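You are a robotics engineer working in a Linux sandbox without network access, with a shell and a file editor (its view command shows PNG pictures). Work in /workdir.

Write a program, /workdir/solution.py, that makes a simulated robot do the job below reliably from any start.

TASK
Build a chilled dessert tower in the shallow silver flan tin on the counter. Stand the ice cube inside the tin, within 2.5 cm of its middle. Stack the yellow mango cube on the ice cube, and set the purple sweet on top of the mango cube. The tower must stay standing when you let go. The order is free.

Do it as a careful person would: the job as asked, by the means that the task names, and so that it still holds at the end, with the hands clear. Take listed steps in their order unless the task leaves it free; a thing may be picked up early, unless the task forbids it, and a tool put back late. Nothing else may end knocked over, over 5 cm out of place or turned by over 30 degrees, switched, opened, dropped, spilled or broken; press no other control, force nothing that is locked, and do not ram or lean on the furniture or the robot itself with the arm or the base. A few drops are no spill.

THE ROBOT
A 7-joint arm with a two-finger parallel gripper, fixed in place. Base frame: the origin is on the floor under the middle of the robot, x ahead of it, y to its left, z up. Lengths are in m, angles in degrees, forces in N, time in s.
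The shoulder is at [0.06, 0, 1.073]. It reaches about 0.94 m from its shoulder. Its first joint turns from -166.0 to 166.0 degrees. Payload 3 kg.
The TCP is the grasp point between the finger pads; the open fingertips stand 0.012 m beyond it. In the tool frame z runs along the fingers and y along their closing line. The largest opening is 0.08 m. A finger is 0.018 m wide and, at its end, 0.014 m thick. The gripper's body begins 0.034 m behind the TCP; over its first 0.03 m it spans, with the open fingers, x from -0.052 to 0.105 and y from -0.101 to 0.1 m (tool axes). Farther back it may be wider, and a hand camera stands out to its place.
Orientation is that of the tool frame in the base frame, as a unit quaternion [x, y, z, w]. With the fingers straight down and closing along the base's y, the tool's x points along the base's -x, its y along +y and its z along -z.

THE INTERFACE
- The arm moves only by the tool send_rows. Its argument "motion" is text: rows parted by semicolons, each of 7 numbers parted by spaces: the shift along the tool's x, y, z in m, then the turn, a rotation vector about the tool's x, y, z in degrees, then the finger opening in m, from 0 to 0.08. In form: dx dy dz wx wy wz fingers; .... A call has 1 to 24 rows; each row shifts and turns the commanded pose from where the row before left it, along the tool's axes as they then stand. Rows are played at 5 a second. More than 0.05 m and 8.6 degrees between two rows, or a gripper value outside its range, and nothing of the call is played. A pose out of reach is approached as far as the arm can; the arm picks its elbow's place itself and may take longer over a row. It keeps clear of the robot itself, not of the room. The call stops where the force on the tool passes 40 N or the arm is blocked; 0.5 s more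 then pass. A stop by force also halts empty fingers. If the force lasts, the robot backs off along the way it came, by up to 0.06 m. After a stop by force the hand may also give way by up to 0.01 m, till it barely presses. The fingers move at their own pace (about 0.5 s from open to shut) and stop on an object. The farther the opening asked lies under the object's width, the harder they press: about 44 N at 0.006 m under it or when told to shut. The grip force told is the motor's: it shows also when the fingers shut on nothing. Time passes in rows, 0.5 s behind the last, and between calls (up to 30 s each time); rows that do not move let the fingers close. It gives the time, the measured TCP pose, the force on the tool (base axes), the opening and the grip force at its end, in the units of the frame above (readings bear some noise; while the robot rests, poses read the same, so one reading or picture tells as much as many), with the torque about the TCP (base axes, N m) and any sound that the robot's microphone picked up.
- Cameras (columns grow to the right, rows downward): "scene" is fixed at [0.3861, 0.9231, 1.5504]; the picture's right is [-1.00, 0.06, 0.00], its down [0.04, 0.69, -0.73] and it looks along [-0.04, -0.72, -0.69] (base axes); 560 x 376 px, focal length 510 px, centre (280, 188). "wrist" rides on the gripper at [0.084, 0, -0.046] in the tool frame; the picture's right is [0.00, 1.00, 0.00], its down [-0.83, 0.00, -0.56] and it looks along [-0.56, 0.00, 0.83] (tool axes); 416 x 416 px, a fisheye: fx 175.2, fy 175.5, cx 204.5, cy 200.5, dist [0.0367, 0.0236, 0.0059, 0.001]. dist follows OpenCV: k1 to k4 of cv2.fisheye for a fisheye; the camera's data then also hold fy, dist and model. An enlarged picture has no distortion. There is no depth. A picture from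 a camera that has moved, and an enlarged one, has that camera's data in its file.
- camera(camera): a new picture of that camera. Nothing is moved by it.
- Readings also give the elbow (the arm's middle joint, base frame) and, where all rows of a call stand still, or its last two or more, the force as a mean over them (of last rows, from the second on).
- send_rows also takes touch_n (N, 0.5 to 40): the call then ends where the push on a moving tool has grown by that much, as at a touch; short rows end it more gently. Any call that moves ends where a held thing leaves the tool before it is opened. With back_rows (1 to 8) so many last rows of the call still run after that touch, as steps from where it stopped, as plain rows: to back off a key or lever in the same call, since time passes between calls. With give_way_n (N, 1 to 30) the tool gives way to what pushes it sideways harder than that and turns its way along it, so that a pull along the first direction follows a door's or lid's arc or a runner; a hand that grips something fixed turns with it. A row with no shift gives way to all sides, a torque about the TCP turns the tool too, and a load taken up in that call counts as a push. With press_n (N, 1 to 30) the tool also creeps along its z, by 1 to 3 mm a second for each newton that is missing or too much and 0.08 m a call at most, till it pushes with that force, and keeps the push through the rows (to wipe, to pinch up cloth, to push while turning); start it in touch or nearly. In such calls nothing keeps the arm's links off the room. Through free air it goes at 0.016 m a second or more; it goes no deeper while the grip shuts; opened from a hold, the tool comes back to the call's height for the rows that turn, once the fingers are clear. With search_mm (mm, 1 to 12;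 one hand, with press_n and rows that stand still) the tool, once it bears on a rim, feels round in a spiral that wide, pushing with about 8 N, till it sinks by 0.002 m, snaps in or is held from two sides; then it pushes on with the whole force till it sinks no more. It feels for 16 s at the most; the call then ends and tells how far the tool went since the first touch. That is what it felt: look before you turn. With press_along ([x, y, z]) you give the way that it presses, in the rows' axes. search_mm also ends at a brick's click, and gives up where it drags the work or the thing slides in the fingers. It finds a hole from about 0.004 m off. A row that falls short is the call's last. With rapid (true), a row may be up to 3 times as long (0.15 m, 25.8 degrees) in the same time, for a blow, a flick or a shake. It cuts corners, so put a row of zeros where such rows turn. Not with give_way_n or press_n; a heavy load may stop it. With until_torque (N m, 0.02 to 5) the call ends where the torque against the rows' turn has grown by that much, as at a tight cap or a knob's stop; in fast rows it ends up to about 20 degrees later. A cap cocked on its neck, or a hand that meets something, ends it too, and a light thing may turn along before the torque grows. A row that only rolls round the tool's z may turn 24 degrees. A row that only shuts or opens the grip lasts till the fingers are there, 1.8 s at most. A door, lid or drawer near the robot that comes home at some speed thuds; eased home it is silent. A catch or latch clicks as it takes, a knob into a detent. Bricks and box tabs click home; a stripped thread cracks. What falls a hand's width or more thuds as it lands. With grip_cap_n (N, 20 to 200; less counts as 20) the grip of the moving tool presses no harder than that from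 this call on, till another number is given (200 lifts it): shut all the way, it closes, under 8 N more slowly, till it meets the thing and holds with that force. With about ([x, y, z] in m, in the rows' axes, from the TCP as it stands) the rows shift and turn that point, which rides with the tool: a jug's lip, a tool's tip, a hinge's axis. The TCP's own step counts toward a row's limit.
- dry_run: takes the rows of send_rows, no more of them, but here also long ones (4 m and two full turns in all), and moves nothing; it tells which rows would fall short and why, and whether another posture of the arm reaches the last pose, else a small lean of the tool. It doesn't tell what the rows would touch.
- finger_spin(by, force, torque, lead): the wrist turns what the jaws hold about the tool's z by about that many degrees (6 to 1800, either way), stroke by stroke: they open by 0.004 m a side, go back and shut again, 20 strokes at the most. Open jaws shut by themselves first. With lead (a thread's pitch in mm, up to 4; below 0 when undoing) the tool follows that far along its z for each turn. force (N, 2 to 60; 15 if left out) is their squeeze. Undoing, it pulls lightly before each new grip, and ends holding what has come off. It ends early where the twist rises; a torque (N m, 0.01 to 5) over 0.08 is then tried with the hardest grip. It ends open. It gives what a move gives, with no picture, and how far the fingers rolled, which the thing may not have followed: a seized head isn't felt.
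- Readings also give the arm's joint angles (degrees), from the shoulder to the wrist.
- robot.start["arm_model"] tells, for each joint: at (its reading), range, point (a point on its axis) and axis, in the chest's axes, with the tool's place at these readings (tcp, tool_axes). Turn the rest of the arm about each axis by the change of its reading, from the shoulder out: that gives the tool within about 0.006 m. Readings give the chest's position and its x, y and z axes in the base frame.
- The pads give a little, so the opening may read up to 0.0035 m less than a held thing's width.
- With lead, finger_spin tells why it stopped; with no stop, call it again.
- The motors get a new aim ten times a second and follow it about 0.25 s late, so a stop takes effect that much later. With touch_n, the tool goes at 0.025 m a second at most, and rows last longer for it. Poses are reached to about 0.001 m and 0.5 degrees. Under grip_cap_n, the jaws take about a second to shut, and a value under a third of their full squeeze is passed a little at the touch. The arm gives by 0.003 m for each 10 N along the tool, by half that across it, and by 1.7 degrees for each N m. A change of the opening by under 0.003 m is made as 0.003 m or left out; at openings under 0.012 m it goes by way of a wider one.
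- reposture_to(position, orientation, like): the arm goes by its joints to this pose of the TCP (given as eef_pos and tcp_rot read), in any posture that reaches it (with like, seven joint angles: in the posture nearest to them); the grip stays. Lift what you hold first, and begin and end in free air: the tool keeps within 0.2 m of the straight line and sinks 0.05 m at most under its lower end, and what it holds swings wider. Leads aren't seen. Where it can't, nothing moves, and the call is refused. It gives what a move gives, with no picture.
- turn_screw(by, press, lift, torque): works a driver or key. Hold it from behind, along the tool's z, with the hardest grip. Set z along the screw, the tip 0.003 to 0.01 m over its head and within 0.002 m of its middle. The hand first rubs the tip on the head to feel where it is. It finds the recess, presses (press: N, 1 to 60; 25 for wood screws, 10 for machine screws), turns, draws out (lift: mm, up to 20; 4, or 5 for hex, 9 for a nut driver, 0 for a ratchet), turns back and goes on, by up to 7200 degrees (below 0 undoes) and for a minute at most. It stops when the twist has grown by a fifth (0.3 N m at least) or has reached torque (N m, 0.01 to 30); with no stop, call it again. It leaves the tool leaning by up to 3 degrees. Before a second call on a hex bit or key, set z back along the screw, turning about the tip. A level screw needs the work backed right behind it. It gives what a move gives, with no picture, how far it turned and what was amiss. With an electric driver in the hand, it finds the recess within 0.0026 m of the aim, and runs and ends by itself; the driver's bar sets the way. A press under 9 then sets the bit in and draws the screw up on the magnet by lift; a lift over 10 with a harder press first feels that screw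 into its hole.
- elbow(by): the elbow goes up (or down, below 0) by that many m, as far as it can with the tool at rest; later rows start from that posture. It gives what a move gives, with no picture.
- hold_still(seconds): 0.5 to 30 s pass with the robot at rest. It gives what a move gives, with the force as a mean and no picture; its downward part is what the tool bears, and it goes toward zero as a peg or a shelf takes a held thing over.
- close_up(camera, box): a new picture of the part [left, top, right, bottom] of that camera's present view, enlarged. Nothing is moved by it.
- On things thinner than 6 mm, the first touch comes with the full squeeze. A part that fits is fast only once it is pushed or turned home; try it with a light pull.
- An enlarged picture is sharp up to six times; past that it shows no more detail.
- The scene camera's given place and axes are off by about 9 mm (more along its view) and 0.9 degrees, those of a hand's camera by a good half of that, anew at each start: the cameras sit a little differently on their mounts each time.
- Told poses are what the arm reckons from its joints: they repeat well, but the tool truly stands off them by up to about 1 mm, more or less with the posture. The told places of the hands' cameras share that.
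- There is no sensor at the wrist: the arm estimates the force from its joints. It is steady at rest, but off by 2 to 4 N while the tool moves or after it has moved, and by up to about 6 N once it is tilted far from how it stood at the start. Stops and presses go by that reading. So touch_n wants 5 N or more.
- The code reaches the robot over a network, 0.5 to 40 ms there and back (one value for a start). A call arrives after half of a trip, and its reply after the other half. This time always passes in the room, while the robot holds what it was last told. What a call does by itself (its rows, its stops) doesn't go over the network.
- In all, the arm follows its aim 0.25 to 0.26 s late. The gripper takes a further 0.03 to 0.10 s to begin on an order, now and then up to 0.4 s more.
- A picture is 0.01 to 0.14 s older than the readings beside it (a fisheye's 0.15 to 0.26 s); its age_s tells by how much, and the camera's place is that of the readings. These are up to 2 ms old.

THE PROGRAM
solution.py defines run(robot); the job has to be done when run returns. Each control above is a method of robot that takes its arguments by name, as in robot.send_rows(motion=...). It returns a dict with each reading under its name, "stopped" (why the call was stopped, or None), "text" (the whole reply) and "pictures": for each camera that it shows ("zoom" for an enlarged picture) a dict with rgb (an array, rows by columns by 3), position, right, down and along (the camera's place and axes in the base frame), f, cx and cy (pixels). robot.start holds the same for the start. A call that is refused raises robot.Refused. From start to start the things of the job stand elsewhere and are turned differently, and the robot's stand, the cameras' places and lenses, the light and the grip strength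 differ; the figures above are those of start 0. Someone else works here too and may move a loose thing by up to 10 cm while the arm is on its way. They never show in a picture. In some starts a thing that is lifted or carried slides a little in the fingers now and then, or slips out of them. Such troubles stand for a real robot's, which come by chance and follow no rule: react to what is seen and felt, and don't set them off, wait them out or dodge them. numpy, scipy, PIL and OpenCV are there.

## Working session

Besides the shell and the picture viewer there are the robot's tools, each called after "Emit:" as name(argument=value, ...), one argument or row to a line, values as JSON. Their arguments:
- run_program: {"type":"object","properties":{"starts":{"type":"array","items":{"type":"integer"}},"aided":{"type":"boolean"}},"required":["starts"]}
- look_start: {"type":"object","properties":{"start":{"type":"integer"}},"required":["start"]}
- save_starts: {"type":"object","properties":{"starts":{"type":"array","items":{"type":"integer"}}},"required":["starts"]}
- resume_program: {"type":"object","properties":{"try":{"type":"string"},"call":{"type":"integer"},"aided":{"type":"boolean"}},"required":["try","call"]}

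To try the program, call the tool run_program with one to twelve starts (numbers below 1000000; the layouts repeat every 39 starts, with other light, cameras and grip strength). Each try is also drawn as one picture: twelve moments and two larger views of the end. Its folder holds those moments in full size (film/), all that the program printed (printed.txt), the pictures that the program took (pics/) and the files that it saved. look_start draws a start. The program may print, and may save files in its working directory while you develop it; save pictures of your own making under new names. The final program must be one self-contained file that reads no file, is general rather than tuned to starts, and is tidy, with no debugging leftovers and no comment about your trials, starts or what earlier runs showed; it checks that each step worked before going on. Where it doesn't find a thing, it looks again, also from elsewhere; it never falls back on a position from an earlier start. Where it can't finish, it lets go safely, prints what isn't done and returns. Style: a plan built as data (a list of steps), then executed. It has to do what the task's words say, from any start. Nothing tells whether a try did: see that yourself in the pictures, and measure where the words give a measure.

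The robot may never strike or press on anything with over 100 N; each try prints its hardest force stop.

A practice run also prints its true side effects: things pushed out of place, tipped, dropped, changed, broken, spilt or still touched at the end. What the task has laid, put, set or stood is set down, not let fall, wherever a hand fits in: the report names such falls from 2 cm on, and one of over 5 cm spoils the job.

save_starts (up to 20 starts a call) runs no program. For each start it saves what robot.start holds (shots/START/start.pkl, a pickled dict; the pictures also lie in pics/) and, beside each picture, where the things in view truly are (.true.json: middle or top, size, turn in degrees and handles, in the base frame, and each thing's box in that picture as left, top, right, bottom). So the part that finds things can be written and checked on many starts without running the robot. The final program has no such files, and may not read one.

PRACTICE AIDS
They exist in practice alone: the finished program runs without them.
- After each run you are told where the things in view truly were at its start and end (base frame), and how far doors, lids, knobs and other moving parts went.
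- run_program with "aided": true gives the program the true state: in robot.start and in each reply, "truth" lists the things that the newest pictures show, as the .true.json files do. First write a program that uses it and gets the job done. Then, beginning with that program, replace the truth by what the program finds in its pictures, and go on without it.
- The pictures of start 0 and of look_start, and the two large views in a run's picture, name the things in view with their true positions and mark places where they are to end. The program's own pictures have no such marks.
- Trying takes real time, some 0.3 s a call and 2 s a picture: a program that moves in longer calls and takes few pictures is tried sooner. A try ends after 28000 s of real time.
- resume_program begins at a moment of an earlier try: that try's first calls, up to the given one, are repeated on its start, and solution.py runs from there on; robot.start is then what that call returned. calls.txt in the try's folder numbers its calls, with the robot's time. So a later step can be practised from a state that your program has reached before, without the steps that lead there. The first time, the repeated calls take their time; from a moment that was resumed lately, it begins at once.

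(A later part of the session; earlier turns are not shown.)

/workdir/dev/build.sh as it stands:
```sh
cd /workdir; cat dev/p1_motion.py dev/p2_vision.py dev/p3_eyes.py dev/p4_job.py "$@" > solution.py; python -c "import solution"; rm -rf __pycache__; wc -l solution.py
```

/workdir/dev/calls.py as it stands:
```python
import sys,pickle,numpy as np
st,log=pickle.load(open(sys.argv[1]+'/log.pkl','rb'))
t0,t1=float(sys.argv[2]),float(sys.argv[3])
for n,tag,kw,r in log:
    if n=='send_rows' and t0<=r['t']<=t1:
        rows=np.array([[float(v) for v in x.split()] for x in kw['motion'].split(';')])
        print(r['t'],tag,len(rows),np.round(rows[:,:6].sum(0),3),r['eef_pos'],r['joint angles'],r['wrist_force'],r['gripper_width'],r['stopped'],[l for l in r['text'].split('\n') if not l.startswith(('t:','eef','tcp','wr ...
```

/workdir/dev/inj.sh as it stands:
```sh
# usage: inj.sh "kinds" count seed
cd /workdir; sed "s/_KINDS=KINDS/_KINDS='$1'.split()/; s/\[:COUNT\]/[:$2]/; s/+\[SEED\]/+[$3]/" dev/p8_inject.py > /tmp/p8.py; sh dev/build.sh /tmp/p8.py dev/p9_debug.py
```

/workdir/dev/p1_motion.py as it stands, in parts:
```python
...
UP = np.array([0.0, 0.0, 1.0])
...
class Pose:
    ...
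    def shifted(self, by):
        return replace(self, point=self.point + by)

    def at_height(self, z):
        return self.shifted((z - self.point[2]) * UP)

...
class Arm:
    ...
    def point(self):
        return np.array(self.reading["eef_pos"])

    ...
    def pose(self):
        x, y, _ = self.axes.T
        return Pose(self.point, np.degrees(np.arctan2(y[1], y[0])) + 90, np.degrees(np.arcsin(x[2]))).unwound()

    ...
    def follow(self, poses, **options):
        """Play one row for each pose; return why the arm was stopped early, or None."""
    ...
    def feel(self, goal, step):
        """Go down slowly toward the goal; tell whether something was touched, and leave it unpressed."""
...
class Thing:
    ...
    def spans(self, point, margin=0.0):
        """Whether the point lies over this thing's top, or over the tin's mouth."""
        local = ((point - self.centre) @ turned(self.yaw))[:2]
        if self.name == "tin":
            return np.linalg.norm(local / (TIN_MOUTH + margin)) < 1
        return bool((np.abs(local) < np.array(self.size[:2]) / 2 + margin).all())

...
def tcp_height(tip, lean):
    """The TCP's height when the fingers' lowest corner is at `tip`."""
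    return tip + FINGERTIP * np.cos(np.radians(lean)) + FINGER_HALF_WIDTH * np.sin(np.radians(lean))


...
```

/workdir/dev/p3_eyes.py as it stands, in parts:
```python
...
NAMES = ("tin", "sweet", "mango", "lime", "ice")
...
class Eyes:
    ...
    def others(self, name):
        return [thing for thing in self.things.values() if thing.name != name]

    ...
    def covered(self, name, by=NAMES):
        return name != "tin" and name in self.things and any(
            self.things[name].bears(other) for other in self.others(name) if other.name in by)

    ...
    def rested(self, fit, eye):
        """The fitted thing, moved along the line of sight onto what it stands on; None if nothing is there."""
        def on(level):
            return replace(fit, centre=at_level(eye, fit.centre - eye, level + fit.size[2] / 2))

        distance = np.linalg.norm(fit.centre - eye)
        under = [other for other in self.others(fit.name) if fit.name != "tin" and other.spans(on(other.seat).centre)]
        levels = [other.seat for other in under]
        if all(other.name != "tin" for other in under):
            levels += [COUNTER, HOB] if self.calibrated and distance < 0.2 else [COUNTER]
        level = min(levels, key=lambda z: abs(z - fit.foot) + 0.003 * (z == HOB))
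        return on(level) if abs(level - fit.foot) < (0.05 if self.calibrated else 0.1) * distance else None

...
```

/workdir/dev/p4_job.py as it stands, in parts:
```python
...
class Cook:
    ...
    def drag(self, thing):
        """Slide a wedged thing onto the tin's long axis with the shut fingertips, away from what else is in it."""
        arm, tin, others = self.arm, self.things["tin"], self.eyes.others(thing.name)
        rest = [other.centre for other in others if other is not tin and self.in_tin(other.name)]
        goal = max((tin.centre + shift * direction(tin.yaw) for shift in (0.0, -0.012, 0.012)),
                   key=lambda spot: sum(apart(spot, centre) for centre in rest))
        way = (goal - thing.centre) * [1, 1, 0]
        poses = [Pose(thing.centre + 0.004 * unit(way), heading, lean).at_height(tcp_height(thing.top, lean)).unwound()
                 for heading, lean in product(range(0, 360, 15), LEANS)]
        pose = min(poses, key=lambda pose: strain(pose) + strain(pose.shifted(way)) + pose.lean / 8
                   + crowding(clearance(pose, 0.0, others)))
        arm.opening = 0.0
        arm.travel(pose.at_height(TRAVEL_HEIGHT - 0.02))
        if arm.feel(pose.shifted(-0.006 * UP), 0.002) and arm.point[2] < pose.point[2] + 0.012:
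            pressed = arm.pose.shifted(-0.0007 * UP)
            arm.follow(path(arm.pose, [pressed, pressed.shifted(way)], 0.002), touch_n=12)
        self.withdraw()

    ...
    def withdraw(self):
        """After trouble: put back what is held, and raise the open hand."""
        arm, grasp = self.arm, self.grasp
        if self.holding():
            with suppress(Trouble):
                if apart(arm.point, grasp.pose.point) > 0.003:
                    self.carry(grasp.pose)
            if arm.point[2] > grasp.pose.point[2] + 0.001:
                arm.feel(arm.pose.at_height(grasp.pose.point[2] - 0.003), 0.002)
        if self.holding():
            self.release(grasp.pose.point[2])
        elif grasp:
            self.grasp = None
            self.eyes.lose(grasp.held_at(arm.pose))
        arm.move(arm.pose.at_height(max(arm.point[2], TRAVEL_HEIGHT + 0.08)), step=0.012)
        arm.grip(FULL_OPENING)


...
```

Emit:
run_program(
  starts=[6,13,20,31,4,7],
  aided=true,
)

```text
start 6: the program ran to its end; ended at 509 s after 349 calls; force stops 0; side effects: none; picture: runs/026_start6/film.png
truly, at the start (base frame, m): ice cube middle [0.32, 0.411, 0.913], turned -165.0 degrees; llanera top [0.434, 0.567, 0.904], turned 57.0 degrees; frozen mango chunk middle [0.605, 0.284, 0.91], turned -27.0 degrees; milk sweet middle [0.641, 0.322, 0.906], turned -89.0 degrees; flan mould middle [0.434, 0.567, 0.918], turned 57.0 degrees; calamansi middle [0.571, 0.43, 0.913], turned -135.0 degrees
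truly, at the end (base frame, m): ice cube middle [0.433, 0.565, 0.917], turned 148.0 degrees; frozen mango chunk middle [0.434, 0.565, 0.94], turned 58.0 degrees; milk sweet middle [0.434, 0.566, 0.956], turned -32.0 degrees; flan mould middle [0.434, 0.567, 0.918], turned 57.0 degrees; calamansi middle [0.571, 0.43, 0.913], turned -135.0 degrees
truly, parts that move: far hob left knob turns from 0 (shut) to 160 (open) degrees: 0 at the start, 0 to 0 on the way, 0 at the end; middle hob right knob turns from 0 (shut) to 160 (open) degrees: 0 at the start, 0 to 0 on the way, 0 at the end
inject [('drop_top', 'ice'), ('drop_top', 'sweet')]
Trouble: a move was stopped (injected drop).
Trouble: a move was stopped (injected drop).
Done: the tower stands in the tin.
t 508.2 calls 349

start 13: the program ran to its end; ended at 696 s after 451 calls; force stops 0; side effects: none; picture: runs/026_start13/film.png
truly, at the start (base frame, m): ice cube middle [0.346, 0.337, 0.913], turned -60.0 degrees; llanera top [0.369, 0.43, 0.904], turned -54.0 degrees; frozen mango chunk middle [0.465, 0.354, 0.91], turned 72.0 degrees; milk sweet middle [0.313, 0.37, 0.906], turned -149.0 degrees; flan mould middle [0.369, 0.43, 0.918], turned -54.0 degrees; calamansi middle [0.539, 0.398, 0.913], turned -135.0 degrees
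truly, at the end (base frame, m): ice cube middle [0.367, 0.438, 0.917], turned 126.0 degrees; llanera top [0.367, 0.436, 0.904], turned -54.0 degrees; frozen mango chunk middle [0.367, 0.437, 0.94], turned 36.0 degrees; milk sweet middle [0.368, 0.437, 0.96], turned 126.0 degrees; calamansi middle [0.539, 0.398, 0.913], turned -135.0 degrees; flan mould middle [0.367, 0.436, 0.918], turned -54.0 degrees
truly, parts that move: middle hob right knob turns from 0 (shut) to 160 (open) degrees: 0 at the start, 0 to 0 on the way, 0 at the end; middle hob left knob turns from 0 (shut) to 160 (open) degrees: 0 at the start, 0 to 0 on the way, 0 at the end; far hob left knob turns from 0 (shut) to 160 (open) degrees: 0 at the start, 0 to 0 on the way, 0 at the end
inject [('place_off', 'sweet'), ('place_off', 'ice')]
Trouble: the ice does not stand well on the tin.
Trouble: the sweet does not stand well on the mango.
Trouble: the sweet does not stand well on the mango.
Done: the tower stands in the tin.
t 695.8 calls 451

start 20: the program ran to its end; ended at 524 s after 357 calls; force stops 1, the hardest at 40 N; side effects: none; picture: runs/026_start20/film.png
truly, at the start (base frame, m): ice cube middle [0.479, 0.513, 0.913], turned -6.0 degrees; llanera top [0.61, 0.37, 0.904], turned -71.0 degrees; frozen mango chunk middle [0.799, 0.351, 0.91], turned -24.0 degrees; milk sweet middle [0.698, 0.279, 0.906], turned 21.0 degrees
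truly, at the end (base frame, m): ice cube middle [0.611, 0.371, 0.917], turned -70.0 degrees; llanera top [0.61, 0.37, 0.904], turned -71.0 degrees; frozen mango chunk middle [0.611, 0.37, 0.942], turned 110.0 degrees; milk sweet middle [0.611, 0.369, 0.96], turned 21.0 degrees; flan mould middle [0.61, 0.37, 0.918], turned -71.0 degrees; calamansi middle [0.664, 0.552, 0.913], turned -135.0 degrees
truly, parts that move: middle hob right knob turns from 0 (shut) to 160 (open) degrees: 0 at the start, 0 to 0 on the way, 0 at the end; far hob left knob turns from 0 (shut) to 160 (open) degrees: 0 at the start, 0 to 0 on the way, 0 at the end
inject [('drop_near', 'mango'), ('place_off', 'sweet')]
Trouble: a move was stopped (injected drop).
Trouble: the sweet does not stand well on the mango.
Done: the tower stands in the tin.
t 523.6 calls 357

start 31: the program ran to its end; ended at 1375 s after 902 calls; force stops 0; side effects: none; picture: runs/026_start31/film.png
truly, at the start (base frame, m): ice cube middle [0.487, 0.411, 0.913], turned 20.0 degrees; llanera top [0.369, 0.447, 0.904], turned -41.0 degrees; frozen mango chunk middle [0.788, 0.447, 0.91], turned -171.0 degrees; milk sweet middle [0.679, 0.308, 0.906], turned 105.0 degrees; flan mould middle [0.369, 0.447, 0.918], turned -41.0 degrees; calamansi middle [0.6, 0.617, 0.913], turned -135.0 degrees
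truly, at the end (base frame, m): ice cube middle [0.373, 0.441, 0.917], turned -132.0 degrees; llanera top [0.374, 0.442, 0.904], turned -41.0 degrees; frozen mango chunk middle [0.374, 0.441, 0.94], turned -131.0 degrees; milk sweet middle [0.375, 0.441, 0.956], turned 138.0 degrees; flan mould middle [0.374, 0.442, 0.918], turned -41.0 degrees; calamansi middle [0.6, 0.617, 0.913], turned -135.0 degrees
truly, parts that move: far hob left knob turns from 0 (shut) to 160 (open) degrees: 0 at the start, 0 to 0 on the way, 0 at the end
inject [('drop_top', 'mango'), ('place_off', 'ice')]
Trouble: the ice does not stand well on the tin.
Trouble: a move was stopped (injected drop).
Trouble: something is in the way of the ice.
Trouble: the mango is no longer in view.
Done: the tower stands in the tin.
t 1374.4 calls 902

start 4: the program ran to its end; ended at 387 s after 267 calls; force stops 0; side effects: none; picture: runs/026_start4/film.png
truly, at the start (base frame, m): ice cube middle [0.01, 0.813, 0.913], turned 162.0 degrees; llanera top [0.157, 0.659, 0.904], turned -180.0 degrees; frozen mango chunk middle [0.161, 0.568, 0.91], turned -137.0 degrees; milk sweet middle [0.044, 0.553, 0.906], turned -6.0 degrees; flan mould middle [0.157, 0.659, 0.918], turned -180.0 degrees
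truly, at the end (base frame, m): ice cube middle [0.154, 0.662, 0.919], turned -89.0 degrees; llanera top [0.157, 0.661, 0.904], turned -180.0 degrees; frozen mango chunk middle [0.154, 0.662, 0.946], turned 1.0 degrees; milk sweet middle [0.154, 0.662, 0.964], turned 2.0 degrees; flan mould middle [0.157, 0.661, 0.918], turned -180.0 degrees; calamansi middle [0.11, 0.86, 0.913], turned -90.0 degrees
inject [('drop_top', 'mango'), ('drop_top', 'ice')]
Trouble: a move was stopped (injected drop).
Trouble: a move was stopped (injected drop).
Done: the tower stands in the tin.
t 386.4 calls 267

start 7: the program ran to its end; ended at 836 s after 496 calls; force stops 0; side effects: none; picture: runs/026_start7/film.png
truly, at the start (base frame, m): ice cube middle [0.462, 0.646, 0.913], turned 9.0 degrees; llanera top [0.462, 0.499, 0.904], turned -6.0 degrees; frozen mango chunk middle [0.554, 0.195, 0.91], turned -47.0 degrees; milk sweet middle [0.291, 0.398, 0.906], turned 74.0 degrees; flan mould middle [0.462, 0.499, 0.918], turned -6.0 degrees; calamansi middle [0.604, 0.541, 0.913], turned -135.0 degrees
truly, at the end (base frame, m): ice cube middle [0.441, 0.496, 0.917], turned 84.0 degrees; llanera top [0.443, 0.499, 0.904], turned -6.0 degrees; frozen mango chunk middle [0.442, 0.497, 0.94], turned -6.0 degrees; milk sweet middle [0.442, 0.499, 0.96], turned 84.0 degrees; middle hob right knob middle [0.119, 0.828, 0.917], turned to 0.0 degrees (shut 0.0, open 160.0); flan mould middle [0.443, 0.499, 0.918], turned -6.0 degrees; middle hob left knob middle [0.05, 0.897, 0.917], turned to 0.0 degrees (shut 0.0, open 160.0)
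truly, parts that move: middle hob right knob turns from 0 (shut) to 160 (open) degrees: 0 at the start, 0 to 0 on the way, 0 at the end; far hob left knob turns from 0 (shut) to 160 (open) degrees: 0 at the start, 0 to 0 on the way, 0 at the end; middle hob left knob turns from 0 (shut) to 160 (open) degrees: 0 at the start, 0 to 0 on the way, 0 at the end
inject [('place_off', 'sweet'), ('place_off', 'ice')]
Trouble: the sweet does not stand well on the mango.
Trouble: the sweet does not stand well on the mango.
Done: the tower stands in the tin.
t 835.3 calls 496
```

```bash
cd /workdir && f(){ grep -E 'make_out|ways |lay_back|drag|feel|stop:|width|set_down|approach|withdraw|peer|survey|INJECT|grasp' $1 | sed "s/'name': '[a-z ]*', //; s/'size': [^]]*\], //; s/, 'foot_top.*//" | cut -c1-190; }; echo == 20; f runs/026_start20/dbg.txt | grep -B7 -A4 'stop:'; echo == 31;  f runs/026_start31/dbg.txt | awk '/INJECT drop_top/{c++} c>=1' | head -48
```

```text
== 20
 375.5 #255   make_out sweet [610.9 370.1 909.3] yaw -164 s0.59 ERR [-0.1  0.1 -0.7] {'centre': [0.611, 0.37, 0.91], 'yaw': 17.0, 'tilt': 180
 375.5 #255   ways [('sweet', 12.0, 0, 16, 0)]
 375.5 #255 lay_back 
 391.5 #259   feel False [ 0.2 -0.3 -0.2] [1.0, -0.5, 0.5]
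 392.6 #260   width 0.0194 lead -0.1 off [ 0.2 -0.3 -0.2]
 392.6 #260 withdraw 
 402.9 #264   feel False [0.1 0.2 1.4] [-0.5, -0.5, 3.3]
 403.6 #265    stop: stopped in row 1: the force on the tool passed its limit at 40 N (the readings are from after the stop); the commanded pose is now the measured one []
 412.3 #271 survey 
 427.4 #286 approach ice tin
 434.9 #293   grasp [479. 514. 921.] rel -238 lean 0 0.03 0.041999999999999996
 438.7 #295   feel False [ 0.3 -0.2  0.4] [0.1, -0.5, 3.0]
== 31
  96.4 #80 INJECT drop_top mango
 102.1 #84 withdraw 
 114.0 #88 survey 
 150.0 #117 peer 
 168.0 #135   make_out mango [356.1 463.8 916.5] yaw 50 s0.59 size (0.024, 0.02, 0.028) ERR [ 1.1 -0.2  2.5] {'centre': [0.355, 0.464, 0.914], 'yaw': -131.0, 'tilt': 180
 168.0 #135   make_out ice [384.9 430.2 917.2] yaw -40 s0.76 ERR [0.9 0.2 0.2] {'centre': [0.384, 0.43, 0.917], 'yaw': -40.0, 'tilt': 0
 168.0 #135   ways [('ice', 0.1, 0, 50, 0), ('mango', -5.4, -8, -40, 23)]
 168.0 #135 drag 
 186.0 #137   feel True [0.3 0.6 6.3] [-0.3, -0.4, 1.7]
 187.3 #138 withdraw 
 192.7 #141 peer 
 213.7 #159   make_out mango [357.2 464.7 917.3] yaw 49 s0.58 size (0.024, 0.02, 0.028) ERR [2.2 0.7 3.3] {'centre': [0.355, 0.464, 0.914], 'yaw': -131.0, 'tilt': 180
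 213.7 #159   make_out ice [383.3 434.2 916.9] yaw 50 s0.76 ERR [ 1.3  0.2 -0.1] {'centre': [0.382, 0.434, 0.917], 'yaw': -40.0, 'tilt': 0
 213.7 #159   ways [('ice', 1.7, 8, -40, 0), ('mango', -6.0, -4, -131, 23)]
 213.7 #159 lay_back 
 230.3 #162   feel False [-0.2 -0.   0.7] [-1.1, 0.0, 0.0]
 231.4 #163   width 0.0292 lead 8.1 off [-0.2 -0.   0.8]
 231.4 #163 withdraw 
 242.3 #168   feel True [0.1 0.2 3.7] [0.5, 1.6, -0.7]
 250.9 #174 peer 
 270.1 #192   make_out mango [357.1 464.7 917. ] yaw 48 s0.59 size (0.024, 0.02, 0.028) ERR [2.1 0.7 3. ] {'centre': [0.355, 0.464, 0.914], 'yaw': -131.0, 'tilt': 180
 270.1 #192   ways [('mango', -6.3, -4, -132, 23)]
 270.1 #192 drag 
 284.0 #194   feel False [0.1 0.4 1.5] [-0.6, 1.9, -0.9]
 284.0 #194 withdraw 
 289.4 #197 peer 
 311.2 #216   make_out mango [356.8 463.4 915.6] yaw -40 s0.58 size (0.02, 0.024, 0.028) ERR [ 1.8 -0.6  1.6] {'centre': [0.355, 0.464, 0.914], 'yaw': -131.0, 'tilt': 180
 311.2 #216   ways [('mango', -5.4, -4, -130, 23)]
 311.2 #216 drag 
 326.0 #219   feel False [-0.2  0.3  1.4] [-0.8, 0.1, 0.2]
 326.0 #219 withdraw 
 331.4 #222 peer 
 352.3 #240   make_out mango [355.3 464.6 917.3] yaw -39 s0.58 size (0.02, 0.024, 0.028) ERR [0.3 0.6 3.3] {'centre': [0.355, 0.464, 0.914], 'yaw': -131.0, 'tilt': 180
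 352.3 #240   ways [('mango', -5.7, -8, -39, 23)]
 352.3 #240 drag 
 366.9 #243   feel False [0.3 0.6 0.9] [0.4, 1.2, 0.8]
 366.9 #243 withdraw 
 372.3 #246 peer 
 393.1 #264   make_out mango [356.3 463.8 917.4] yaw 50 s0.58 size (0.024, 0.02, 0.028) ERR [ 1.3 -0.2  3.4] {'centre': [0.355, 0.464, 0.914], 'yaw': -131.0, 'tilt': 180
 393.1 #264   ways [('mango', -5.6, -4, -130, 23)]
 393.1 #264 drag 
 406.4 #267   feel False [ 0.6  0.5 -0.6] [-0.5, 0.0, 1.9]
 406.4 #267 withdraw 
 411.9 #270 peer 
 432.7 #288   make_out mango [356.1 463.7 917.4] yaw 46 s0.58 size (0.024, 0.02, 0.028) ERR [ 1.1 -0.3  3.4] {'centre': [0.355, 0.464, 0.914], 'yaw': -131.0, 'tilt': 180
 432.7 #288   ways [('mango', -4.4, -8, -44, 23)]
 432.7 #288 drag 
 445.2 #290   feel False [-0.   0.3  0.7] [-0.5, 0.3, -0.2]
```

```bash
cd /workdir && f(){ grep -E 'make_out|ways |lay_back|drag|feel|stop:|width|set_down|approach|withdraw|peer|survey|INJECT|grasp|look ..sweet.\]' $1 | sed "s/'name': '[a-z ]*', //; s/'size': [^]]*\], //; s/, 'foot_top.*//" | cut -c1-190; }; echo == 7;  f runs/026_start7/dbg.txt | awk '/INJECT place_off sweet/{c++} c>=1' | grep -v -E 'withdraw|feel False' | head -75
```

```text
== 7
 106.5 #83 INJECT place_off sweet
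 106.5 #83 set_down 
 114.3 #86   feel True [0.5 0.1 8.4] [-1.0, 0.2, -0.1]
 128.2 #96 survey 
 303.3 #184 peer 
 326.7 #202   make_out sweet [489.9 500.4 914.1] yaw 13 s0.43 ERR [3.9 8.4 0.1] {'centre': [0.486, 0.492, 0.914], 'yaw': 84.0, 'tilt': 90
 326.7 #202   make_out mango [462.6 485.8 940.1] yaw -96 s0.76 size (0.024, 0.028, 0.02) ERR [-0.4 -1.2  0.1] {'centre': [0.463, 0.487, 0.94], 'yaw': -6.0, 'tilt': 0
 326.7 #202   ways [('mango', 6.1, 0, -96, 0), ('sweet', -2.8, 4, 13, 0)]
 326.7 #202 lay_back 
 351.9 #207   width 0.026 lead -0.3 off [-0.4 -0.3  0. ]
 364.5 #212   feel True [ 0.6 -0.2  3.7] [-0.7, 1.3, -1.3]
 373.1 #218 peer 
 390.5 #236   make_out sweet [486.2 497.3 919.6] yaw -91 s0.46 size (0.034, 0.013, 0.02) ERR [0.2 5.3 5.6] {'centre': [0.486, 0.492, 0.914], 'yaw': 84.0, 'tilt': 90
 390.5 #236   make_out ice [462.9 486.4 916.3] yaw -6 s0.78 ERR [-0.1 -1.6 -0.7] {'centre': [0.463, 0.488, 0.917], 'yaw': -6.0, 'tilt': 0
 390.5 #236   ways [('ice', -4.1, 0, -96, 0), ('sweet', -4.9, -8, 89, 33)]
 390.5 #236 drag 
 416.8 #240   feel True [1.7 0.4 3.1] [0.9, -0.4, -1.8]
 426.6 #244 peer 
 443.6 #262   make_out sweet [466.  482.2 912.8] yaw -88 s0.45 size (0.034, 0.013, 0.02) ERR [-1.  -8.8 -1.2] {'centre': [0.467, 0.491, 0.914], 'yaw': 84.0, 'tilt': 90
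 443.6 #262   make_out ice [428.1 488.2 916. ] yaw -5 s0.82 ERR [-0.9 -0.8 -1. ] {'centre': [0.429, 0.489, 0.917], 'yaw': -5.0, 'tilt': 0
 443.6 #262   ways [('ice', -1.0, -4, 85, 36), ('sweet', -3.6, 8, -88, 0)]
 443.6 #262 drag 
 466.0 #265   feel True [ 0.8 -0.3  7.1] [-0.1, 0.2, -0.5]
 473.3 #269 peer 
 494.8 #288   make_out sweet [466.4 489.6 912.5] yaw 84 s0.51 size (0.034, 0.013, 0.02) ERR [-0.6 -1.4 -1.5] {'centre': [0.467, 0.491, 0.914], 'yaw': 84.0, 'tilt': 90
 494.8 #288   make_out ice [430.9 498.3 916.1] yaw -95 s0.85 ERR [-0.1 -0.7 -0.9] {'centre': [0.431, 0.499, 0.917], 'yaw': -5.0, 'tilt': 0
 494.8 #288   ways [('ice', 1.6, -8, -5, 0), ('sweet', -5.9, 0, -96, 0)]
 494.8 #288 lay_back 
 516.6 #292   width 0.0292 lead -8.3 off [ 0.3  0.7 -0.9]
 526.7 #296   feel True [ 2.3 -0.6  2.3] [0.1, 0.8, -0.7]
 535.3 #302 peer 
 556.9 #321   make_out sweet [466.4 490.2 912.2] yaw 84 s0.54 size (0.034, 0.013, 0.02) ERR [-0.6 -0.8 -1.8] {'centre': [0.467, 0.491, 0.914], 'yaw': 84.0, 'tilt': 90
 556.9 #321   ways [('sweet', -2.5, 4, -96, 0)]
 556.9 #321 drag 
 571.5 #323   feel True [ 0.1 -0.   7.8] [-1.8, 0.3, -0.2]
 579.5 #326 peer 
 602.0 #346   make_out sweet [442.6 498.9 912.4] yaw 84 s0.44 size (0.034, 0.013, 0.02) ERR [-0.4 -1.1 -1.6] {'centre': [0.443, 0.5, 0.914], 'yaw': 84.0, 'tilt': 90
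 602.0 #346   ways [('sweet', 14.2, 0, -96, 0)]
 602.0 #346 lay_back 
 623.3 #351   width 0.0124 lead -0.3 off [ 0.4 -0.4 -0.1]
 642.1 #360 survey 
 651.7 #373 approach ice tin
 659.4 #380   grasp [465. 645. 921.] rel -230 lean 0 0.03 0.041999999999999996
 665.0 #383   width 0.0292 lead -0.1 off [-0.1  0.6  0.2]
 669.9 #386 set_down 
 678.2 #389   feel True [ 0.2 -0.2  8.8] [-0.4, 0.6, -2.1]
 682.8 #394 approach mango ice
 690.6 #402   grasp [555. 194. 916.] rel -160 lean 0 0.028 0.04
 695.6 #405   width 0.026 lead 0.1 off [-0.1  0.1 -1. ]
 702.7 #410 set_down 
 710.7 #414   feel True [0.8 0.1 8.8] [0.1, 0.8, 0.4]
 715.1 #419 approach sweet mango
 718.3 #422   look ['sweet'] [-5.8  2.  -4.1] [-0.14  0.03 -0.42] sweet [290.5 397.  910. ] yaw 74 s0.57 size (0.034, 0.013, 0.02) ERR [-0.5 -1.   0. ]
 720.4 #425   look ['sweet'] [-5.8  2.  -4.2] [-0.14  0.03 -0.43] sweet [290.2 395.  910. ] yaw 74 s0.51 size (0.034, 0.013, 0.02) ERR [-0.8 -3.   0. ]
 720.4 #425   grasp [290. 395. 914.] rel -166 lean 0 0.013 0.025
 725.6 #428   width 0.0124 lead 0.0 off [ 0.2 -0.  -0.3]
 730.6 #432 set_down 
 737.1 #434   feel True [-0.9  0.3  8.7] [-1.6, -0.7, 0.8]
 742.4 #440   look ['sweet'] [-5.8  2.  -4.2] [-0.14  0.03 -0.43] sweet [440.9 510.5 940. ] yaw 85 s0.53 size (0.034, 0.013, 0.02) ERR [ -1.1  11.5 -20. ]
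 750.0 #443 survey 
 765.4 #459   look ['sweet'] [-5.8  1.9 -4.2] [-0.15  0.02 -0.43] sweet [440.8 498.3 960. ] yaw 84 s0.48 size (0.034, 0.013, 0.02) ERR [-1.2 -0.7  0. ]
 785.5 #465   look ['sweet'] [-5.8  1.9 -4.2] [-0.15  0.02 -0.43] sweet [448.1 499.4 940. ] yaw 84 s0.65 size (0.034, 0.013, 0.02) ERR [  6.1   0.4 -20. ]
 789.6 #468   look ['sweet'] [-5.8  1.9 -4.2] [-0.14  0.02 -0.43] sweet [450.1 516.2 914. ] yaw 83 s0.53 size (0.034, 0.013, 0.02) ERR [  8.1  17.2 -46. ]
 794.0 #472   look ['sweet'] [-5.8  1.9 -4.2] [-0.15  0.02 -0.43] sweet [431.3 506.1 940. ] yaw 85 s0.40 size (0.034, 0.013, 0.02) ERR [-10.7   7.1 -20. ]
 804.2 #477   look ['sweet'] [-5.8  1.9 -4.2] [-0.14  0.02 -0.43] sweet [455.8 501.2 940. ] yaw 85 s0.65 size (0.034, 0.013, 0.02) ERR [ 13.8   2.2 -20. ]
 812.2 #480   look ['sweet'] [-5.8  1.9 -4.2] [-0.15  0.02 -0.43] sweet [441.7 498.6 960. ] yaw 84 s0.64 size (0.034, 0.013, 0.02) ERR [-0.3 -0.4  0. ]
 816.8 #483   look ['sweet'] [-5.8  1.9 -4.2] [-0.15  0.02 -0.43] sweet [439.3 505.9 940. ] yaw 85 s0.47 size (0.034, 0.013, 0.02) ERR [ -2.7   6.9 -20. ]
 822.8 #487   look ['sweet'] [-5.8  1.9 -4.2] [-0.15  0.02 -0.44] sweet [442.6 497.7 960. ] yaw 85 s0.73 size (0.034, 0.013, 0.02) ERR [ 0.6 -1.3  0. ]
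 831.0 #490   look ['sweet'] [-5.7  2.  -4.2] [-0.13  0.01 -0.44] sweet [440.9 498.1 960. ] yaw 84 s0.75 size (0.034, 0.013, 0.02) ERR [-1.1 -0.9  0. ]
 835.3 #496   look ['sweet'] [-5.7  2.  -4.2] [-0.12 -0.01 -0.46] sweet [441.5 498.4 960. ] yaw 84 s0.72 size (0.034, 0.013, 0.02) ERR [-0.5 -0.6  0. ]
```

```bash
cd /workdir && python dev/calls.py runs/026_start20 396 406 | cut -c1-420; python - <<'E'
import pickle
st,log=pickle.load(open('/workdir/runs/026_start20/log.pkl','rb'))
for n,tag,kw,r in log[262:266]: print({k:(v if k!='motion' else v[-120:]) for k,v in kw.items()}); print(r['text'][:420].replace('\n',' | '))
E
```

```text
396.4 withdraw  2 [-0.001 -0.    -0.001 -0.015  0.55   0.062] [0.6988, 0.2789, 0.9633] [6.6, 33.7, 21.1, 88.8, -13.4, 60.0, -170.2] [-0.9, 2.0, 0.0] 0.0194 None []
401.8 withdraw  24 [ 0.     0.     0.047  0.113  0.    -0.   ] [0.6989, 0.2791, 0.9177] [7.0, 37.1, 20.4, 90.3, -14.9, 55.2, -169.3] [-0.6, 0.9, 1.6] 0.0194 None []
402.9 withdraw  3 [0.    0.    0.006 0.    0.    0.   ] [0.6989, 0.2791, 0.9122] [7.0, 37.6, 20.3, 90.4, -15.1, 54.7, -169.2] [-0.5, -0.5, 3.3] 0.0194 None []
403.6 withdraw  2 [0. 0. 0. 0. 0. 0.] [0.6987, 0.2786, 0.9121] [6.9, 37.5, 20.3, 90.6, -15.1, 54.7, -169.3] [0.3, -0.1, 0.6] 0.0274 stopped in row 1: the force on the tool passed its limit at 40 N (the readings are from after the stop); the commanded pose is now the measured one ['mean force: [-0.98, -1.14, 5.02]', 'stops so far: 1, the hardest at 40 N']
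405.8 withdraw  8 [-0.     0.    -0.071  0.     0.021  0.   ] [0.6981, 0.2786, 0.9834] [6.0, 32.5, 22.0, 87.8, -13.3, 62.3, -170.3] [0.1, 2.9, -0.3] 0.0274 None ['stops so far: 1, the hardest at 40 N']
{'motion': ' 0.00000;0.00000 0.00000 0.00195 0.00000 0.00000 0.00000 0.00000;0.00000 0.00000 0.00195 0.00000 0.00000 0.00000 0.00000', 'touch_n': 6}
t: 401.8 | eef_pos: [0.6989, 0.2791, 0.9177] | tcp_rot: [0.983, 0.186, 0.0, 0.001] | wrist_force: [-0.6, 0.9, 1.6] | wrist_torque: [-0.19, 0.08, 0.07] | gripper_width: 0.0194 | finger_force: 26.9 | joint angles: [7.0, 37.1, 20.4, 90.3, -14.9, 55.2, -169.3] | elbow: [0.3071, 0.059, 1.2778] | joints allow a turn about the tool's z of: [320.0, -50.0] | chest position: [0.0, 0.0, 1.0731] | chest axes: [[1.0, 0.0, 0.0], [0.0, 1.0, 0.0], [0.0, 
{'motion': ' 0.00000;0.00000 0.00000 0.00195 0.00000 0.00000 0.00000 0.00000;0.00000 0.00000 0.00195 0.00000 0.00000 0.00000 0.00000', 'touch_n': 6}
t: 402.9 | eef_pos: [0.6989, 0.2791, 0.9122] | tcp_rot: [0.983, 0.186, 0.0, 0.001] | wrist_force: [-0.5, -0.5, 3.3] | wrist_torque: [0.0, 0.13, 0.23] | gripper_width: 0.0194 | finger_force: 27.0 | joint angles: [7.0, 37.6, 20.3, 90.4, -15.1, 54.7, -169.2] | elbow: [0.309, 0.059, 1.2761] | joints allow a turn about the tool's z of: [320.0, -50.0] | chest position: [0.0, 0.0, 1.0731] | chest axes: [[1.0, 0.0, 0.0], [0.0, 1.0, 0.0], [0.0, 0.
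{'motion': '0 0 0 0 0 0 0.0270;0 0 0 0 0 0 0.0270'}
t: 403.6 | eef_pos: [0.6987, 0.2786, 0.9121] | tcp_rot: [0.983, 0.186, 0.0, 0.0] | wrist_force: [0.3, -0.1, 0.6] | mean force: [-0.98, -1.14, 5.02] | wrist_torque: [0.03, 0.2, 0.04] | gripper_width: 0.0274 | finger_force: 0.3 | joint angles: [6.9, 37.5, 20.3, 90.6, -15.1, 54.7, -169.3] | elbow: [0.309, 0.0589, 1.2771] | joints allow a turn about the tool's z of: [320.0, -50.0] | chest position: [0.0, 0.0, 1.0731] | chest axes: [[1.0, 0.0, 0
{'motion': '0.02700;0.00000 0.00000 -0.01000 0.00000 0.00000 0.00000 0.02700;0.00000 0.00000 0.00000 0.00000 0.00000 0.00000 0.02700'}
t: 405.8 | eef_pos: [0.6981, 0.2786, 0.9834] | tcp_rot: [0.983, 0.186, 0.0, 0.001] | wrist_force: [0.1, 2.9, -0.3] | wrist_torque: [-0.38, 0.07, -0.17] | gripper_width: 0.0274 | finger_force: 0.1 | joint angles: [6.0, 32.5, 22.0, 87.8, -13.3, 62.3, -170.3] | elbow: [0.2898, 0.0549, 1.298] | joints allow a turn about the tool's z of: [310.0, -40.0] | chest position: [0.0, 0.0, 1.0731] | chest axes: [[1.0, 0.0, 0.0], [0.0, 1.0, 0.0], [0.0, 
```

```bash
cd /workdir && python - <<'E'
def sub(path,old,new):
    s=open(path).read(); assert s.count(old)==1,(path,old,s.count(old)); open(path,'w').write(s.replace(old,new))
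P='dev/p4_job.py'; Y='dev/p3_eyes.py'
sub(P,'''                arm.feel(arm.pose.at_height(grasp.pose.point[2] - 0.003), 0.002)
''','''                arm.feel(arm.pose.at_height(grasp.pose.point[2] - 0.003), 0.002)
                arm.follow([arm.pose.shifted(0.001 * UP)])
''')
sub(P,'''        if arm.feel(pose.shifted(-0.006 * UP), 0.002) and arm.point[2] < pose.point[2] + 0.012:''','''        lowest = pose.at_height(tcp_height(tin.seat + min(thing.size) - 0.005, pose.lean))
        if arm.feel(lowest, 0.002) and arm.point[2] < pose.point[2] + 0.012:''')
sub(Y,'''        under = [other for other in self.others(fit.name) if fit.name != "tin" and other.spans(on(other.seat).centre)]
''','''        under = [other for other in self.others(fit.name) if fit.name != "tin" and other.spans(on(other.seat).centre)
                 and not self.covered(other.name, by=set(NAMES) - {fit.name})]
''')
E
sh dev/inj.sh "drop_mid drop_near late late shift shift_tin" 2 7
```

```text
1327 solution.py
```

Emit:
run_program(
  starts=[1,9,11,14,15,16,17,18,22,24,36,37],
  aided=true,
)

```text
start 1: the program ran to its end; ended at 421 s after 219 calls; force stops 0; side effects: sweet on the floor; sweet was dropped, not set down; picture: runs/027_start1/film.png
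truly, at the start (base frame, m): ice cube middle [0.033, 0.804, 0.913], turned -91.0 degrees; llanera top [0.085, 0.531, 0.904], turned 129.0 degrees; frozen mango chunk middle [0.09, 0.701, 0.91], turned 38.0 degrees; milk sweet middle [0.191, 0.806, 0.906], turned 52.0 degrees; flan mould middle [0.085, 0.531, 0.918], turned 129.0 degrees
truly, at the end (base frame, m): ice cube middle [0.087, 0.532, 0.917], turned -140.0 degrees; llanera top [0.085, 0.531, 0.904], turned 129.0 degrees; frozen mango chunk middle [0.087, 0.531, 0.94], turned 40.0 degrees
truly, parts that move: far hob left knob turns from 0 (shut) to 160 (open) degrees: 0 at the start, 0 to 0 on the way, 0 at the end
inject [('drop_near', 'sweet'), ('shift_tin', 'ice')]
Trouble: a move was stopped (injected drop).
Trouble: the sweet is nowhere to be seen.
Not done: setting the sweet on the mango
t 420.7 calls 219

start 9: the program ran to its end; ended at 156 s after 129 calls; force stops 0; side effects: none; picture: runs/027_start9/film.png
truly, at the start (base frame, m): ice cube middle [0.386, 0.368, 0.913], turned -28.0 degrees; llanera top [0.518, 0.375, 0.904], turned 128.0 degrees; frozen mango chunk middle [0.651, 0.364, 0.91], turned 152.0 degrees; milk sweet middle [0.365, 0.491, 0.906], turned -149.0 degrees; flan mould middle [0.518, 0.375, 0.918], turned 128.0 degrees; calamansi middle [0.6, 0.546, 0.913], turned -135.0 degrees; middle hob right knob middle [0.154, 0.793, 0.917], turned to 0.0 degrees (shut 0.0, open 160.0)
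truly, at the end (base frame, m): ice cube middle [0.52, 0.378, 0.917], turned 36.0 degrees; llanera top [0.518, 0.376, 0.904], turned 128.0 degrees; frozen mango chunk middle [0.52, 0.379, 0.94], turned -144.0 degrees; milk sweet middle [0.52, 0.38, 0.956], turned -144.0 degrees; flan mould middle [0.518, 0.376, 0.918], turned 128.0 degrees; calamansi middle [0.6, 0.546, 0.913], turned -135.0 degrees
truly, parts that move: middle hob right knob turns from 0 (shut) to 160 (open) degrees: 0 at the start, 0 to 0 on the way, 0 at the end
inject [('shift_tin', 'ice'), ('late', 'mango')]
Trouble: the fingers do not get down around the mango.
Done: the tower stands in the tin.
t 155.3 calls 129

start 11: the program ran to its end; ended at 169 s after 139 calls; force stops 0; side effects: none; picture: runs/027_start11/film.png
truly, at the start (base frame, m): ice cube middle [0.218, 0.659, 0.913], turned -24.0 degrees; llanera top [0.019, 0.657, 0.904], turned 0.0 degrees; frozen mango chunk middle [0.119, 0.656, 0.91], turned 38.0 degrees; milk sweet middle [0.06, 0.519, 0.906], turned -65.0 degrees
truly, at the end (base frame, m): ice cube middle [0.016, 0.655, 0.917], turned -89.0 degrees; llanera top [0.019, 0.657, 0.904], turned 0.0 degrees; frozen mango chunk middle [0.016, 0.654, 0.94], turned 91.0 degrees; milk sweet middle [0.014, 0.654, 0.956], turned -89.0 degrees; flan mould middle [0.019, 0.657, 0.918], turned 0.0 degrees; calamansi middle [0.168, 0.81, 0.913], turned -90.0 degrees; middle hob right knob middle [-0.402, 0.67, 0.917], turned to 0.0 degrees (shut 0.0, open 160.0)
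truly, parts that move: middle hob right knob turns from 0 (shut) to 160 (open) degrees: 0 at the start, 0 to 0 on the way, 0 at the end
inject [('shift_tin', 'ice'), ('late', 'mango')]
Trouble: the grip on the mango has the wrong width.
Done: the tower stands in the tin.
t 168.2 calls 139

start 14: the program ran to its end; ended at 487 s after 345 calls; force stops 0; side effects: none; picture: runs/027_start14/film.png
truly, at the start (base frame, m): ice cube middle [0.459, 0.616, 0.913], turned 19.0 degrees; llanera top [0.478, 0.365, 0.904], turned 90.0 degrees; frozen mango chunk middle [0.693, 0.516, 0.91], turned -6.0 degrees; milk sweet middle [0.651, 0.369, 0.906], turned -23.0 degrees; flan mould middle [0.478, 0.365, 0.918], turned 90.0 degrees
truly, at the end (base frame, m): ice cube middle [0.479, 0.368, 0.917], turned 90.0 degrees; llanera top [0.478, 0.366, 0.904], turned 90.0 degrees; frozen mango chunk middle [0.48, 0.368, 0.94], turned -1.0 degrees; milk sweet middle [0.482, 0.368, 0.956], turned 179.0 degrees; flan mould middle [0.478, 0.366, 0.918], turned 90.0 degrees; calamansi middle [0.622, 0.48, 0.913], turned -135.0 degrees
truly, parts that move: middle hob right knob turns from 0 (shut) to 160 (open) degrees: 0 at the start, 0 to 0 on the way, 0 at the end; far hob left knob turns from 0 (shut) to 160 (open) degrees: 0 at the start, 0 to 0 on the way, 0 at the end
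inject [('late', 'mango'), ('drop_mid', 'sweet')]
Trouble: the grip on the mango has the wrong width.
Trouble: a move was stopped (injected drop).
Done: the tower stands in the tin.
t 487.0 calls 345

start 15: the program ran to its end; ended at 165 s after 133 calls; force stops 0; side effects: none; picture: runs/027_start15/film.png
truly, at the start (base frame, m): ice cube middle [0.124, 0.514, 0.913], turned 73.0 degrees; llanera top [0.022, 0.62, 0.904], turned 64.0 degrees; frozen mango chunk middle [0.208, 0.829, 0.91], turned -7.0 degrees; milk sweet middle [0.279, 0.595, 0.906], turned -36.0 degrees; flan mould middle [0.022, 0.62, 0.918], turned 64.0 degrees; calamansi middle [0.098, 0.76, 0.913], turned -90.0 degrees
truly, at the end (base frame, m): ice cube middle [0.019, 0.624, 0.919], turned 58.0 degrees; frozen mango chunk middle [0.02, 0.626, 0.944], turned -122.0 degrees; milk sweet middle [0.019, 0.625, 0.96], turned -32.0 degrees; flan mould middle [0.016, 0.622, 0.918], turned 60.0 degrees; calamansi middle [0.098, 0.76, 0.913], turned -90.0 degrees
truly, parts that move: far hob left knob turns from 0 (shut) to 160 (open) degrees: 0 at the start, 0 to 0 on the way, 0 at the end; far hob right knob turns from 0 (shut) to 160 (open) degrees: 0 at the start, 0 to 0 on the way, 0 at the end
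inject [('drop_mid', 'ice'), ('shift', 'sweet')]
Trouble: a move was stopped (injected drop).
Done: the tower stands in the tin.
t 164.8 calls 133

start 16: the program ran to its end; ended at 1740 s after 1028 calls; force stops 0; side effects: llanera was pushed out of place; picture: runs/027_start16/film.png
truly, at the start (base frame, m): ice cube middle [0.487, 0.612, 0.913], turned -53.0 degrees; llanera top [0.475, 0.385, 0.904], turned -99.0 degrees; frozen mango chunk middle [0.609, 0.318, 0.91], turned -15.0 degrees; milk sweet middle [0.57, 0.214, 0.906], turned 70.0 degrees
truly, at the end (base frame, m): ice cube middle [0.527, 0.194, 0.919], turned -28.0 degrees; llanera top [0.527, 0.193, 0.904], turned 152.0 degrees; frozen mango chunk middle [0.525, 0.194, 0.944], turned -28.0 degrees; milk sweet middle [0.564, 0.236, 0.91], turned 130.0 degrees; flan mould middle [0.527, 0.193, 0.918], turned 152.0 degrees; calamansi middle [0.721, 0.495, 0.913], turned -135.0 degrees; far hob left knob middle [0.942, 0.077, 0.917], turned to 0.0 degrees (shut 0.0, open 160.0)
truly, parts that move: middle hob right knob turns from 0 (shut) to 160 (open) degrees: 0 at the start, 0 to 0 on the way, 0 at the end; far hob left knob turns from 0 (shut) to 160 (open) degrees: 0 at the start, 0 to 0 on the way, 0 at the end; middle hob left knob turns from 0 (shut) to 160 (open) degrees: 0 at the start, 0 to 0 on the way, 0 at the end
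inject [('drop_near', 'ice'), ('drop_near', 'sweet')]
Trouble: a move was stopped (injected drop).
Trouble: a move was stopped (injected drop).
Trouble: something is in the way of the ice.
Trouble: the fingers do not get down around the sweet.
Trouble: the sweet is no longer in view.
Trouble: the sweet is no longer in view.
Trouble: the sweet is no longer in view.
Trouble: the sweet is no longer in view.
Not done: setting the sweet on the mango
t 1739.5 calls 1028

start 17: the program ran to its end; ended at 396 s after 271 calls; force stops 0; side effects: sweet was dropped, not set down; picture: runs/027_start17/film.png
truly, at the start (base frame, m): ice cube middle [0.108, 0.449, 0.913], turned 167.0 degrees; llanera top [-0.005, 0.564, 0.904], turned 130.0 degrees; frozen mango chunk middle [0.439, 0.712, 0.91], turned 149.0 degrees; milk sweet middle [0.274, 0.529, 0.906], turned 30.0 degrees; calamansi middle [0.368, 0.651, 0.913], turned -135.0 degrees; flan mould middle [-0.005, 0.564, 0.918], turned 130.0 degrees
truly, at the end (base frame, m): ice cube middle [-0.006, 0.563, 0.917], turned 130.0 degrees; llanera top [-0.005, 0.564, 0.904], turned 131.0 degrees; frozen mango chunk middle [-0.004, 0.564, 0.94], turned 130.0 degrees; milk sweet middle [-0.046, 0.528, 0.906], turned 39.0 degrees; flan mould middle [-0.005, 0.564, 0.918], turned 131.0 degrees
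truly, parts that move: far hob left knob turns from 0 (shut) to 160 (open) degrees: 0 at the start, 0 to 0 on the way, 0 at the end; middle hob right knob turns from 0 (shut) to 160 (open) degrees: 0 at the start, 0 to 0 on the way, 0 at the end
inject [('late', 'mango'), ('drop_near', 'sweet')]
Trouble: the fingers do not get down around the mango.
Trouble: a move was stopped (injected drop).
Trouble: the sweet is no longer in view.
Trouble: the sweet is no longer in view.
Trouble: the sweet is no longer in view.
Trouble: the sweet is no longer in view.
Trouble: the sweet is no longer in view.
Trouble: the sweet is no longer in view.
Not done: setting the sweet on the mango
t 395.7 calls 271

start 18: the program ran to its end; ended at 157 s after 132 calls; force stops 0; side effects: none; picture: runs/027_start18/film.png
truly, at the start (base frame, m): ice cube middle [0.33, 0.468, 0.913], turned -84.0 degrees; llanera top [0.506, 0.547, 0.904], turned -10.0 degrees; frozen mango chunk middle [0.518, 0.322, 0.91], turned 89.0 degrees; milk sweet middle [0.469, 0.196, 0.906], turned 14.0 degrees; flan mould middle [0.506, 0.547, 0.918], turned -10.0 degrees; calamansi middle [0.617, 0.404, 0.913], turned -135.0 degrees
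truly, at the end (base frame, m): ice cube middle [0.503, 0.545, 0.917], turned -101.0 degrees; llanera top [0.506, 0.547, 0.904], turned -10.0 degrees; frozen mango chunk middle [0.503, 0.545, 0.94], turned 78.0 degrees; milk sweet middle [0.503, 0.545, 0.956], turned -11.0 degrees; flan mould middle [0.506, 0.547, 0.918], turned -10.0 degrees; calamansi middle [0.617, 0.404, 0.913], turned -135.0 degrees
truly, parts that move: middle hob right knob turns from 0 (shut) to 160 (open) degrees: 0 at the start, 0 to 0 on the way, 0 at the end; middle hob left knob turns from 0 (shut) to 160 (open) degrees: 0 at the start, 0 to 0 on the way, 0 at the end
inject [('drop_mid', 'sweet'), ('shift', 'ice')]
Trouble: a move was stopped (injected drop).
Done: the tower stands in the tin.
t 156.8 calls 132

start 22: the program ran to its end; ended at 1746 s after 1062 calls; force stops 0; side effects: none; picture: runs/027_start22/film.png
truly, at the start (base frame, m): ice cube middle [0.286, 0.392, 0.913], turned -111.0 degrees; llanera top [0.521, 0.483, 0.904], turned -2.0 degrees; frozen mango chunk middle [0.59, 0.141, 0.91], turned 45.0 degrees; milk sweet middle [0.67, 0.322, 0.906], turned 174.0 degrees; middle hob right knob middle [0.154, 0.793, 0.917], turned to 0.0 degrees (shut 0.0, open 160.0); flan mould middle [0.521, 0.483, 0.918], turned -2.0 degrees
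truly, at the end (base frame, m): ice cube middle [0.526, 0.482, 0.917], turned -93.0 degrees; llanera top [0.522, 0.484, 0.904], turned -2.0 degrees; frozen mango chunk middle [0.526, 0.481, 0.94], turned 87.0 degrees; milk sweet middle [0.671, 0.324, 0.917], turned 175.0 degrees; calamansi middle [0.609, 0.397, 0.913], turned -135.0 degrees; flan mould middle [0.522, 0.484, 0.918], turned -2.0 degrees
truly, parts that move: middle hob right knob turns from 0 (shut) to 160 (open) degrees: 0 at the start, 0 to 0 on the way, 0 at the end; far hob left knob turns from 0 (shut) to 160 (open) degrees: 0 at the start, 0 to 0 on the way, 0 at the end; middle hob left knob turns from 0 (shut) to 160 (open) degrees: 0 at the start, 0 to 0 on the way, 0 at the end
inject [('late', 'sweet'), ('late', 'ice')]
Trouble: the fingers do not get down around the ice.
Trouble: the sweet does not stand well on the mango.
Trouble: the sweet is no longer in view.
Trouble: the sweet is no longer in view.
Trouble: the sweet is no longer in view.
Trouble: the sweet is no longer in view.
Trouble: the sweet is no longer in view.
Trouble: the sweet is nowhere to be seen.
Not done: setting the sweet on the mango
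t 1746.4 calls 1062

start 24: the program ran to its end; ended at 4233 s after 2323 calls; force stops 0; side effects: llanera was pushed out of place; picture: runs/027_start24/film.png
truly, at the start (base frame, m): ice cube middle [0.43, 0.532, 0.913], turned -88.0 degrees; llanera top [0.569, 0.665, 0.904], turned -52.0 degrees; frozen mango chunk middle [0.758, 0.499, 0.91], turned -14.0 degrees; milk sweet middle [0.467, 0.344, 0.906], turned 125.0 degrees
truly, at the end (base frame, m): ice cube middle [0.427, 0.531, 0.913], turned 2.0 degrees; llanera top [0.472, 0.366, 0.904], turned -68.0 degrees; frozen mango chunk middle [0.758, 0.502, 0.91], turned 46.0 degrees; milk sweet middle [0.468, 0.346, 0.921], turned -136.0 degrees; flan mould middle [0.472, 0.366, 0.918], turned -68.0 degrees; calamansi middle [0.781, 0.569, 0.913], turned -135.0 degrees
truly, parts that move: middle hob right knob turns from 0 (shut) to 160 (open) degrees: 0 at the start, 0 to 0 on the way, 0 at the end; middle hob left knob turns from 0 (shut) to 160 (open) degrees: 0 at the start, 0 to 0 on the way, 0 at the end
inject [('late', 'sweet'), ('shift_tin', 'mango')]
Trouble: the sweet does not stand well on the mango.
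Trouble: something is in the way of the ice.
Trouble: the fingers do not get down around the sweet.
Trouble: something is in the way of the ice.
Trouble: something is in the way of the ice.
Trouble: something is in the way of the ice.
Trouble: something is in the way of the ice.
Trouble: something is in the way of the ice.
Not done: setting the ice on the tin; setting the mango on the ice; setting the sweet on the mango
t 4233.4 calls 2323

start 36: the program ran to its end; ended at 178 s after 145 calls; force stops 0; side effects: none; picture: runs/027_start36/film.png
truly, at the start (base frame, m): ice cube middle [0.45, 0.518, 0.913], turned -137.0 degrees; llanera top [0.572, 0.361, 0.904], turned -148.0 degrees; frozen mango chunk middle [0.53, 0.491, 0.91], turned -171.0 degrees; milk sweet middle [0.542, 0.25, 0.906], turned -20.0 degrees; flan mould middle [0.572, 0.361, 0.918], turned -148.0 degrees; calamansi middle [0.58, 0.637, 0.913], turned -135.0 degrees
truly, at the end (base frame, m): ice cube middle [0.572, 0.36, 0.917], turned -58.0 degrees; llanera top [0.572, 0.362, 0.904], turned -148.0 degrees; frozen mango chunk middle [0.572, 0.361, 0.94], turned -148.0 degrees; milk sweet middle [0.572, 0.36, 0.956], turned -59.0 degrees; flan mould middle [0.572, 0.362, 0.918], turned -148.0 degrees; calamansi middle [0.58, 0.637, 0.913], turned -135.0 degrees
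truly, parts that move: middle hob right knob turns from 0 (shut) to 160 (open) degrees: 0 at the start, 0 to 0 on the way, 0 at the end; far hob left knob turns from 0 (shut) to 160 (open) degrees: 0 at the start, 0 to 0 on the way, 0 at the end
inject [('shift_tin', 'ice'), ('shift', 'sweet')]
Trouble: the tin is no longer in view.
Done: the tower stands in the tin.
t 176.9 calls 145

start 37: the program ran to its end; ended at 215 s after 156 calls; force stops 0; side effects: none; picture: runs/027_start37/film.png
truly, at the start (base frame, m): ice cube middle [0.019, 0.806, 0.913], turned 148.0 degrees; llanera top [-0.017, 0.899, 0.904], turned 5.0 degrees; frozen mango chunk middle [0.152, 0.719, 0.91], turned -164.0 degrees; milk sweet middle [0.111, 0.648, 0.906], turned 12.0 degrees
truly, at the end (base frame, m): ice cube middle [-0.018, 0.9, 0.917], turned 174.0 degrees; llanera top [-0.017, 0.899, 0.904], turned 5.0 degrees; frozen mango chunk middle [-0.018, 0.898, 0.94], turned 94.0 degrees; milk sweet middle [-0.018, 0.897, 0.956], turned -85.0 degrees; flan mould middle [-0.017, 0.899, 0.918], turned 5.0 degrees; calamansi middle [0.1, 0.844, 0.913], turned -90.0 degrees
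inject [('late', 'sweet'), ('late', 'mango')]
Trouble: the grip on the mango has the wrong width.
Trouble: the grip on the sweet has the wrong width.
Done: the tower stands in the tin.
t 214.8 calls 156
```

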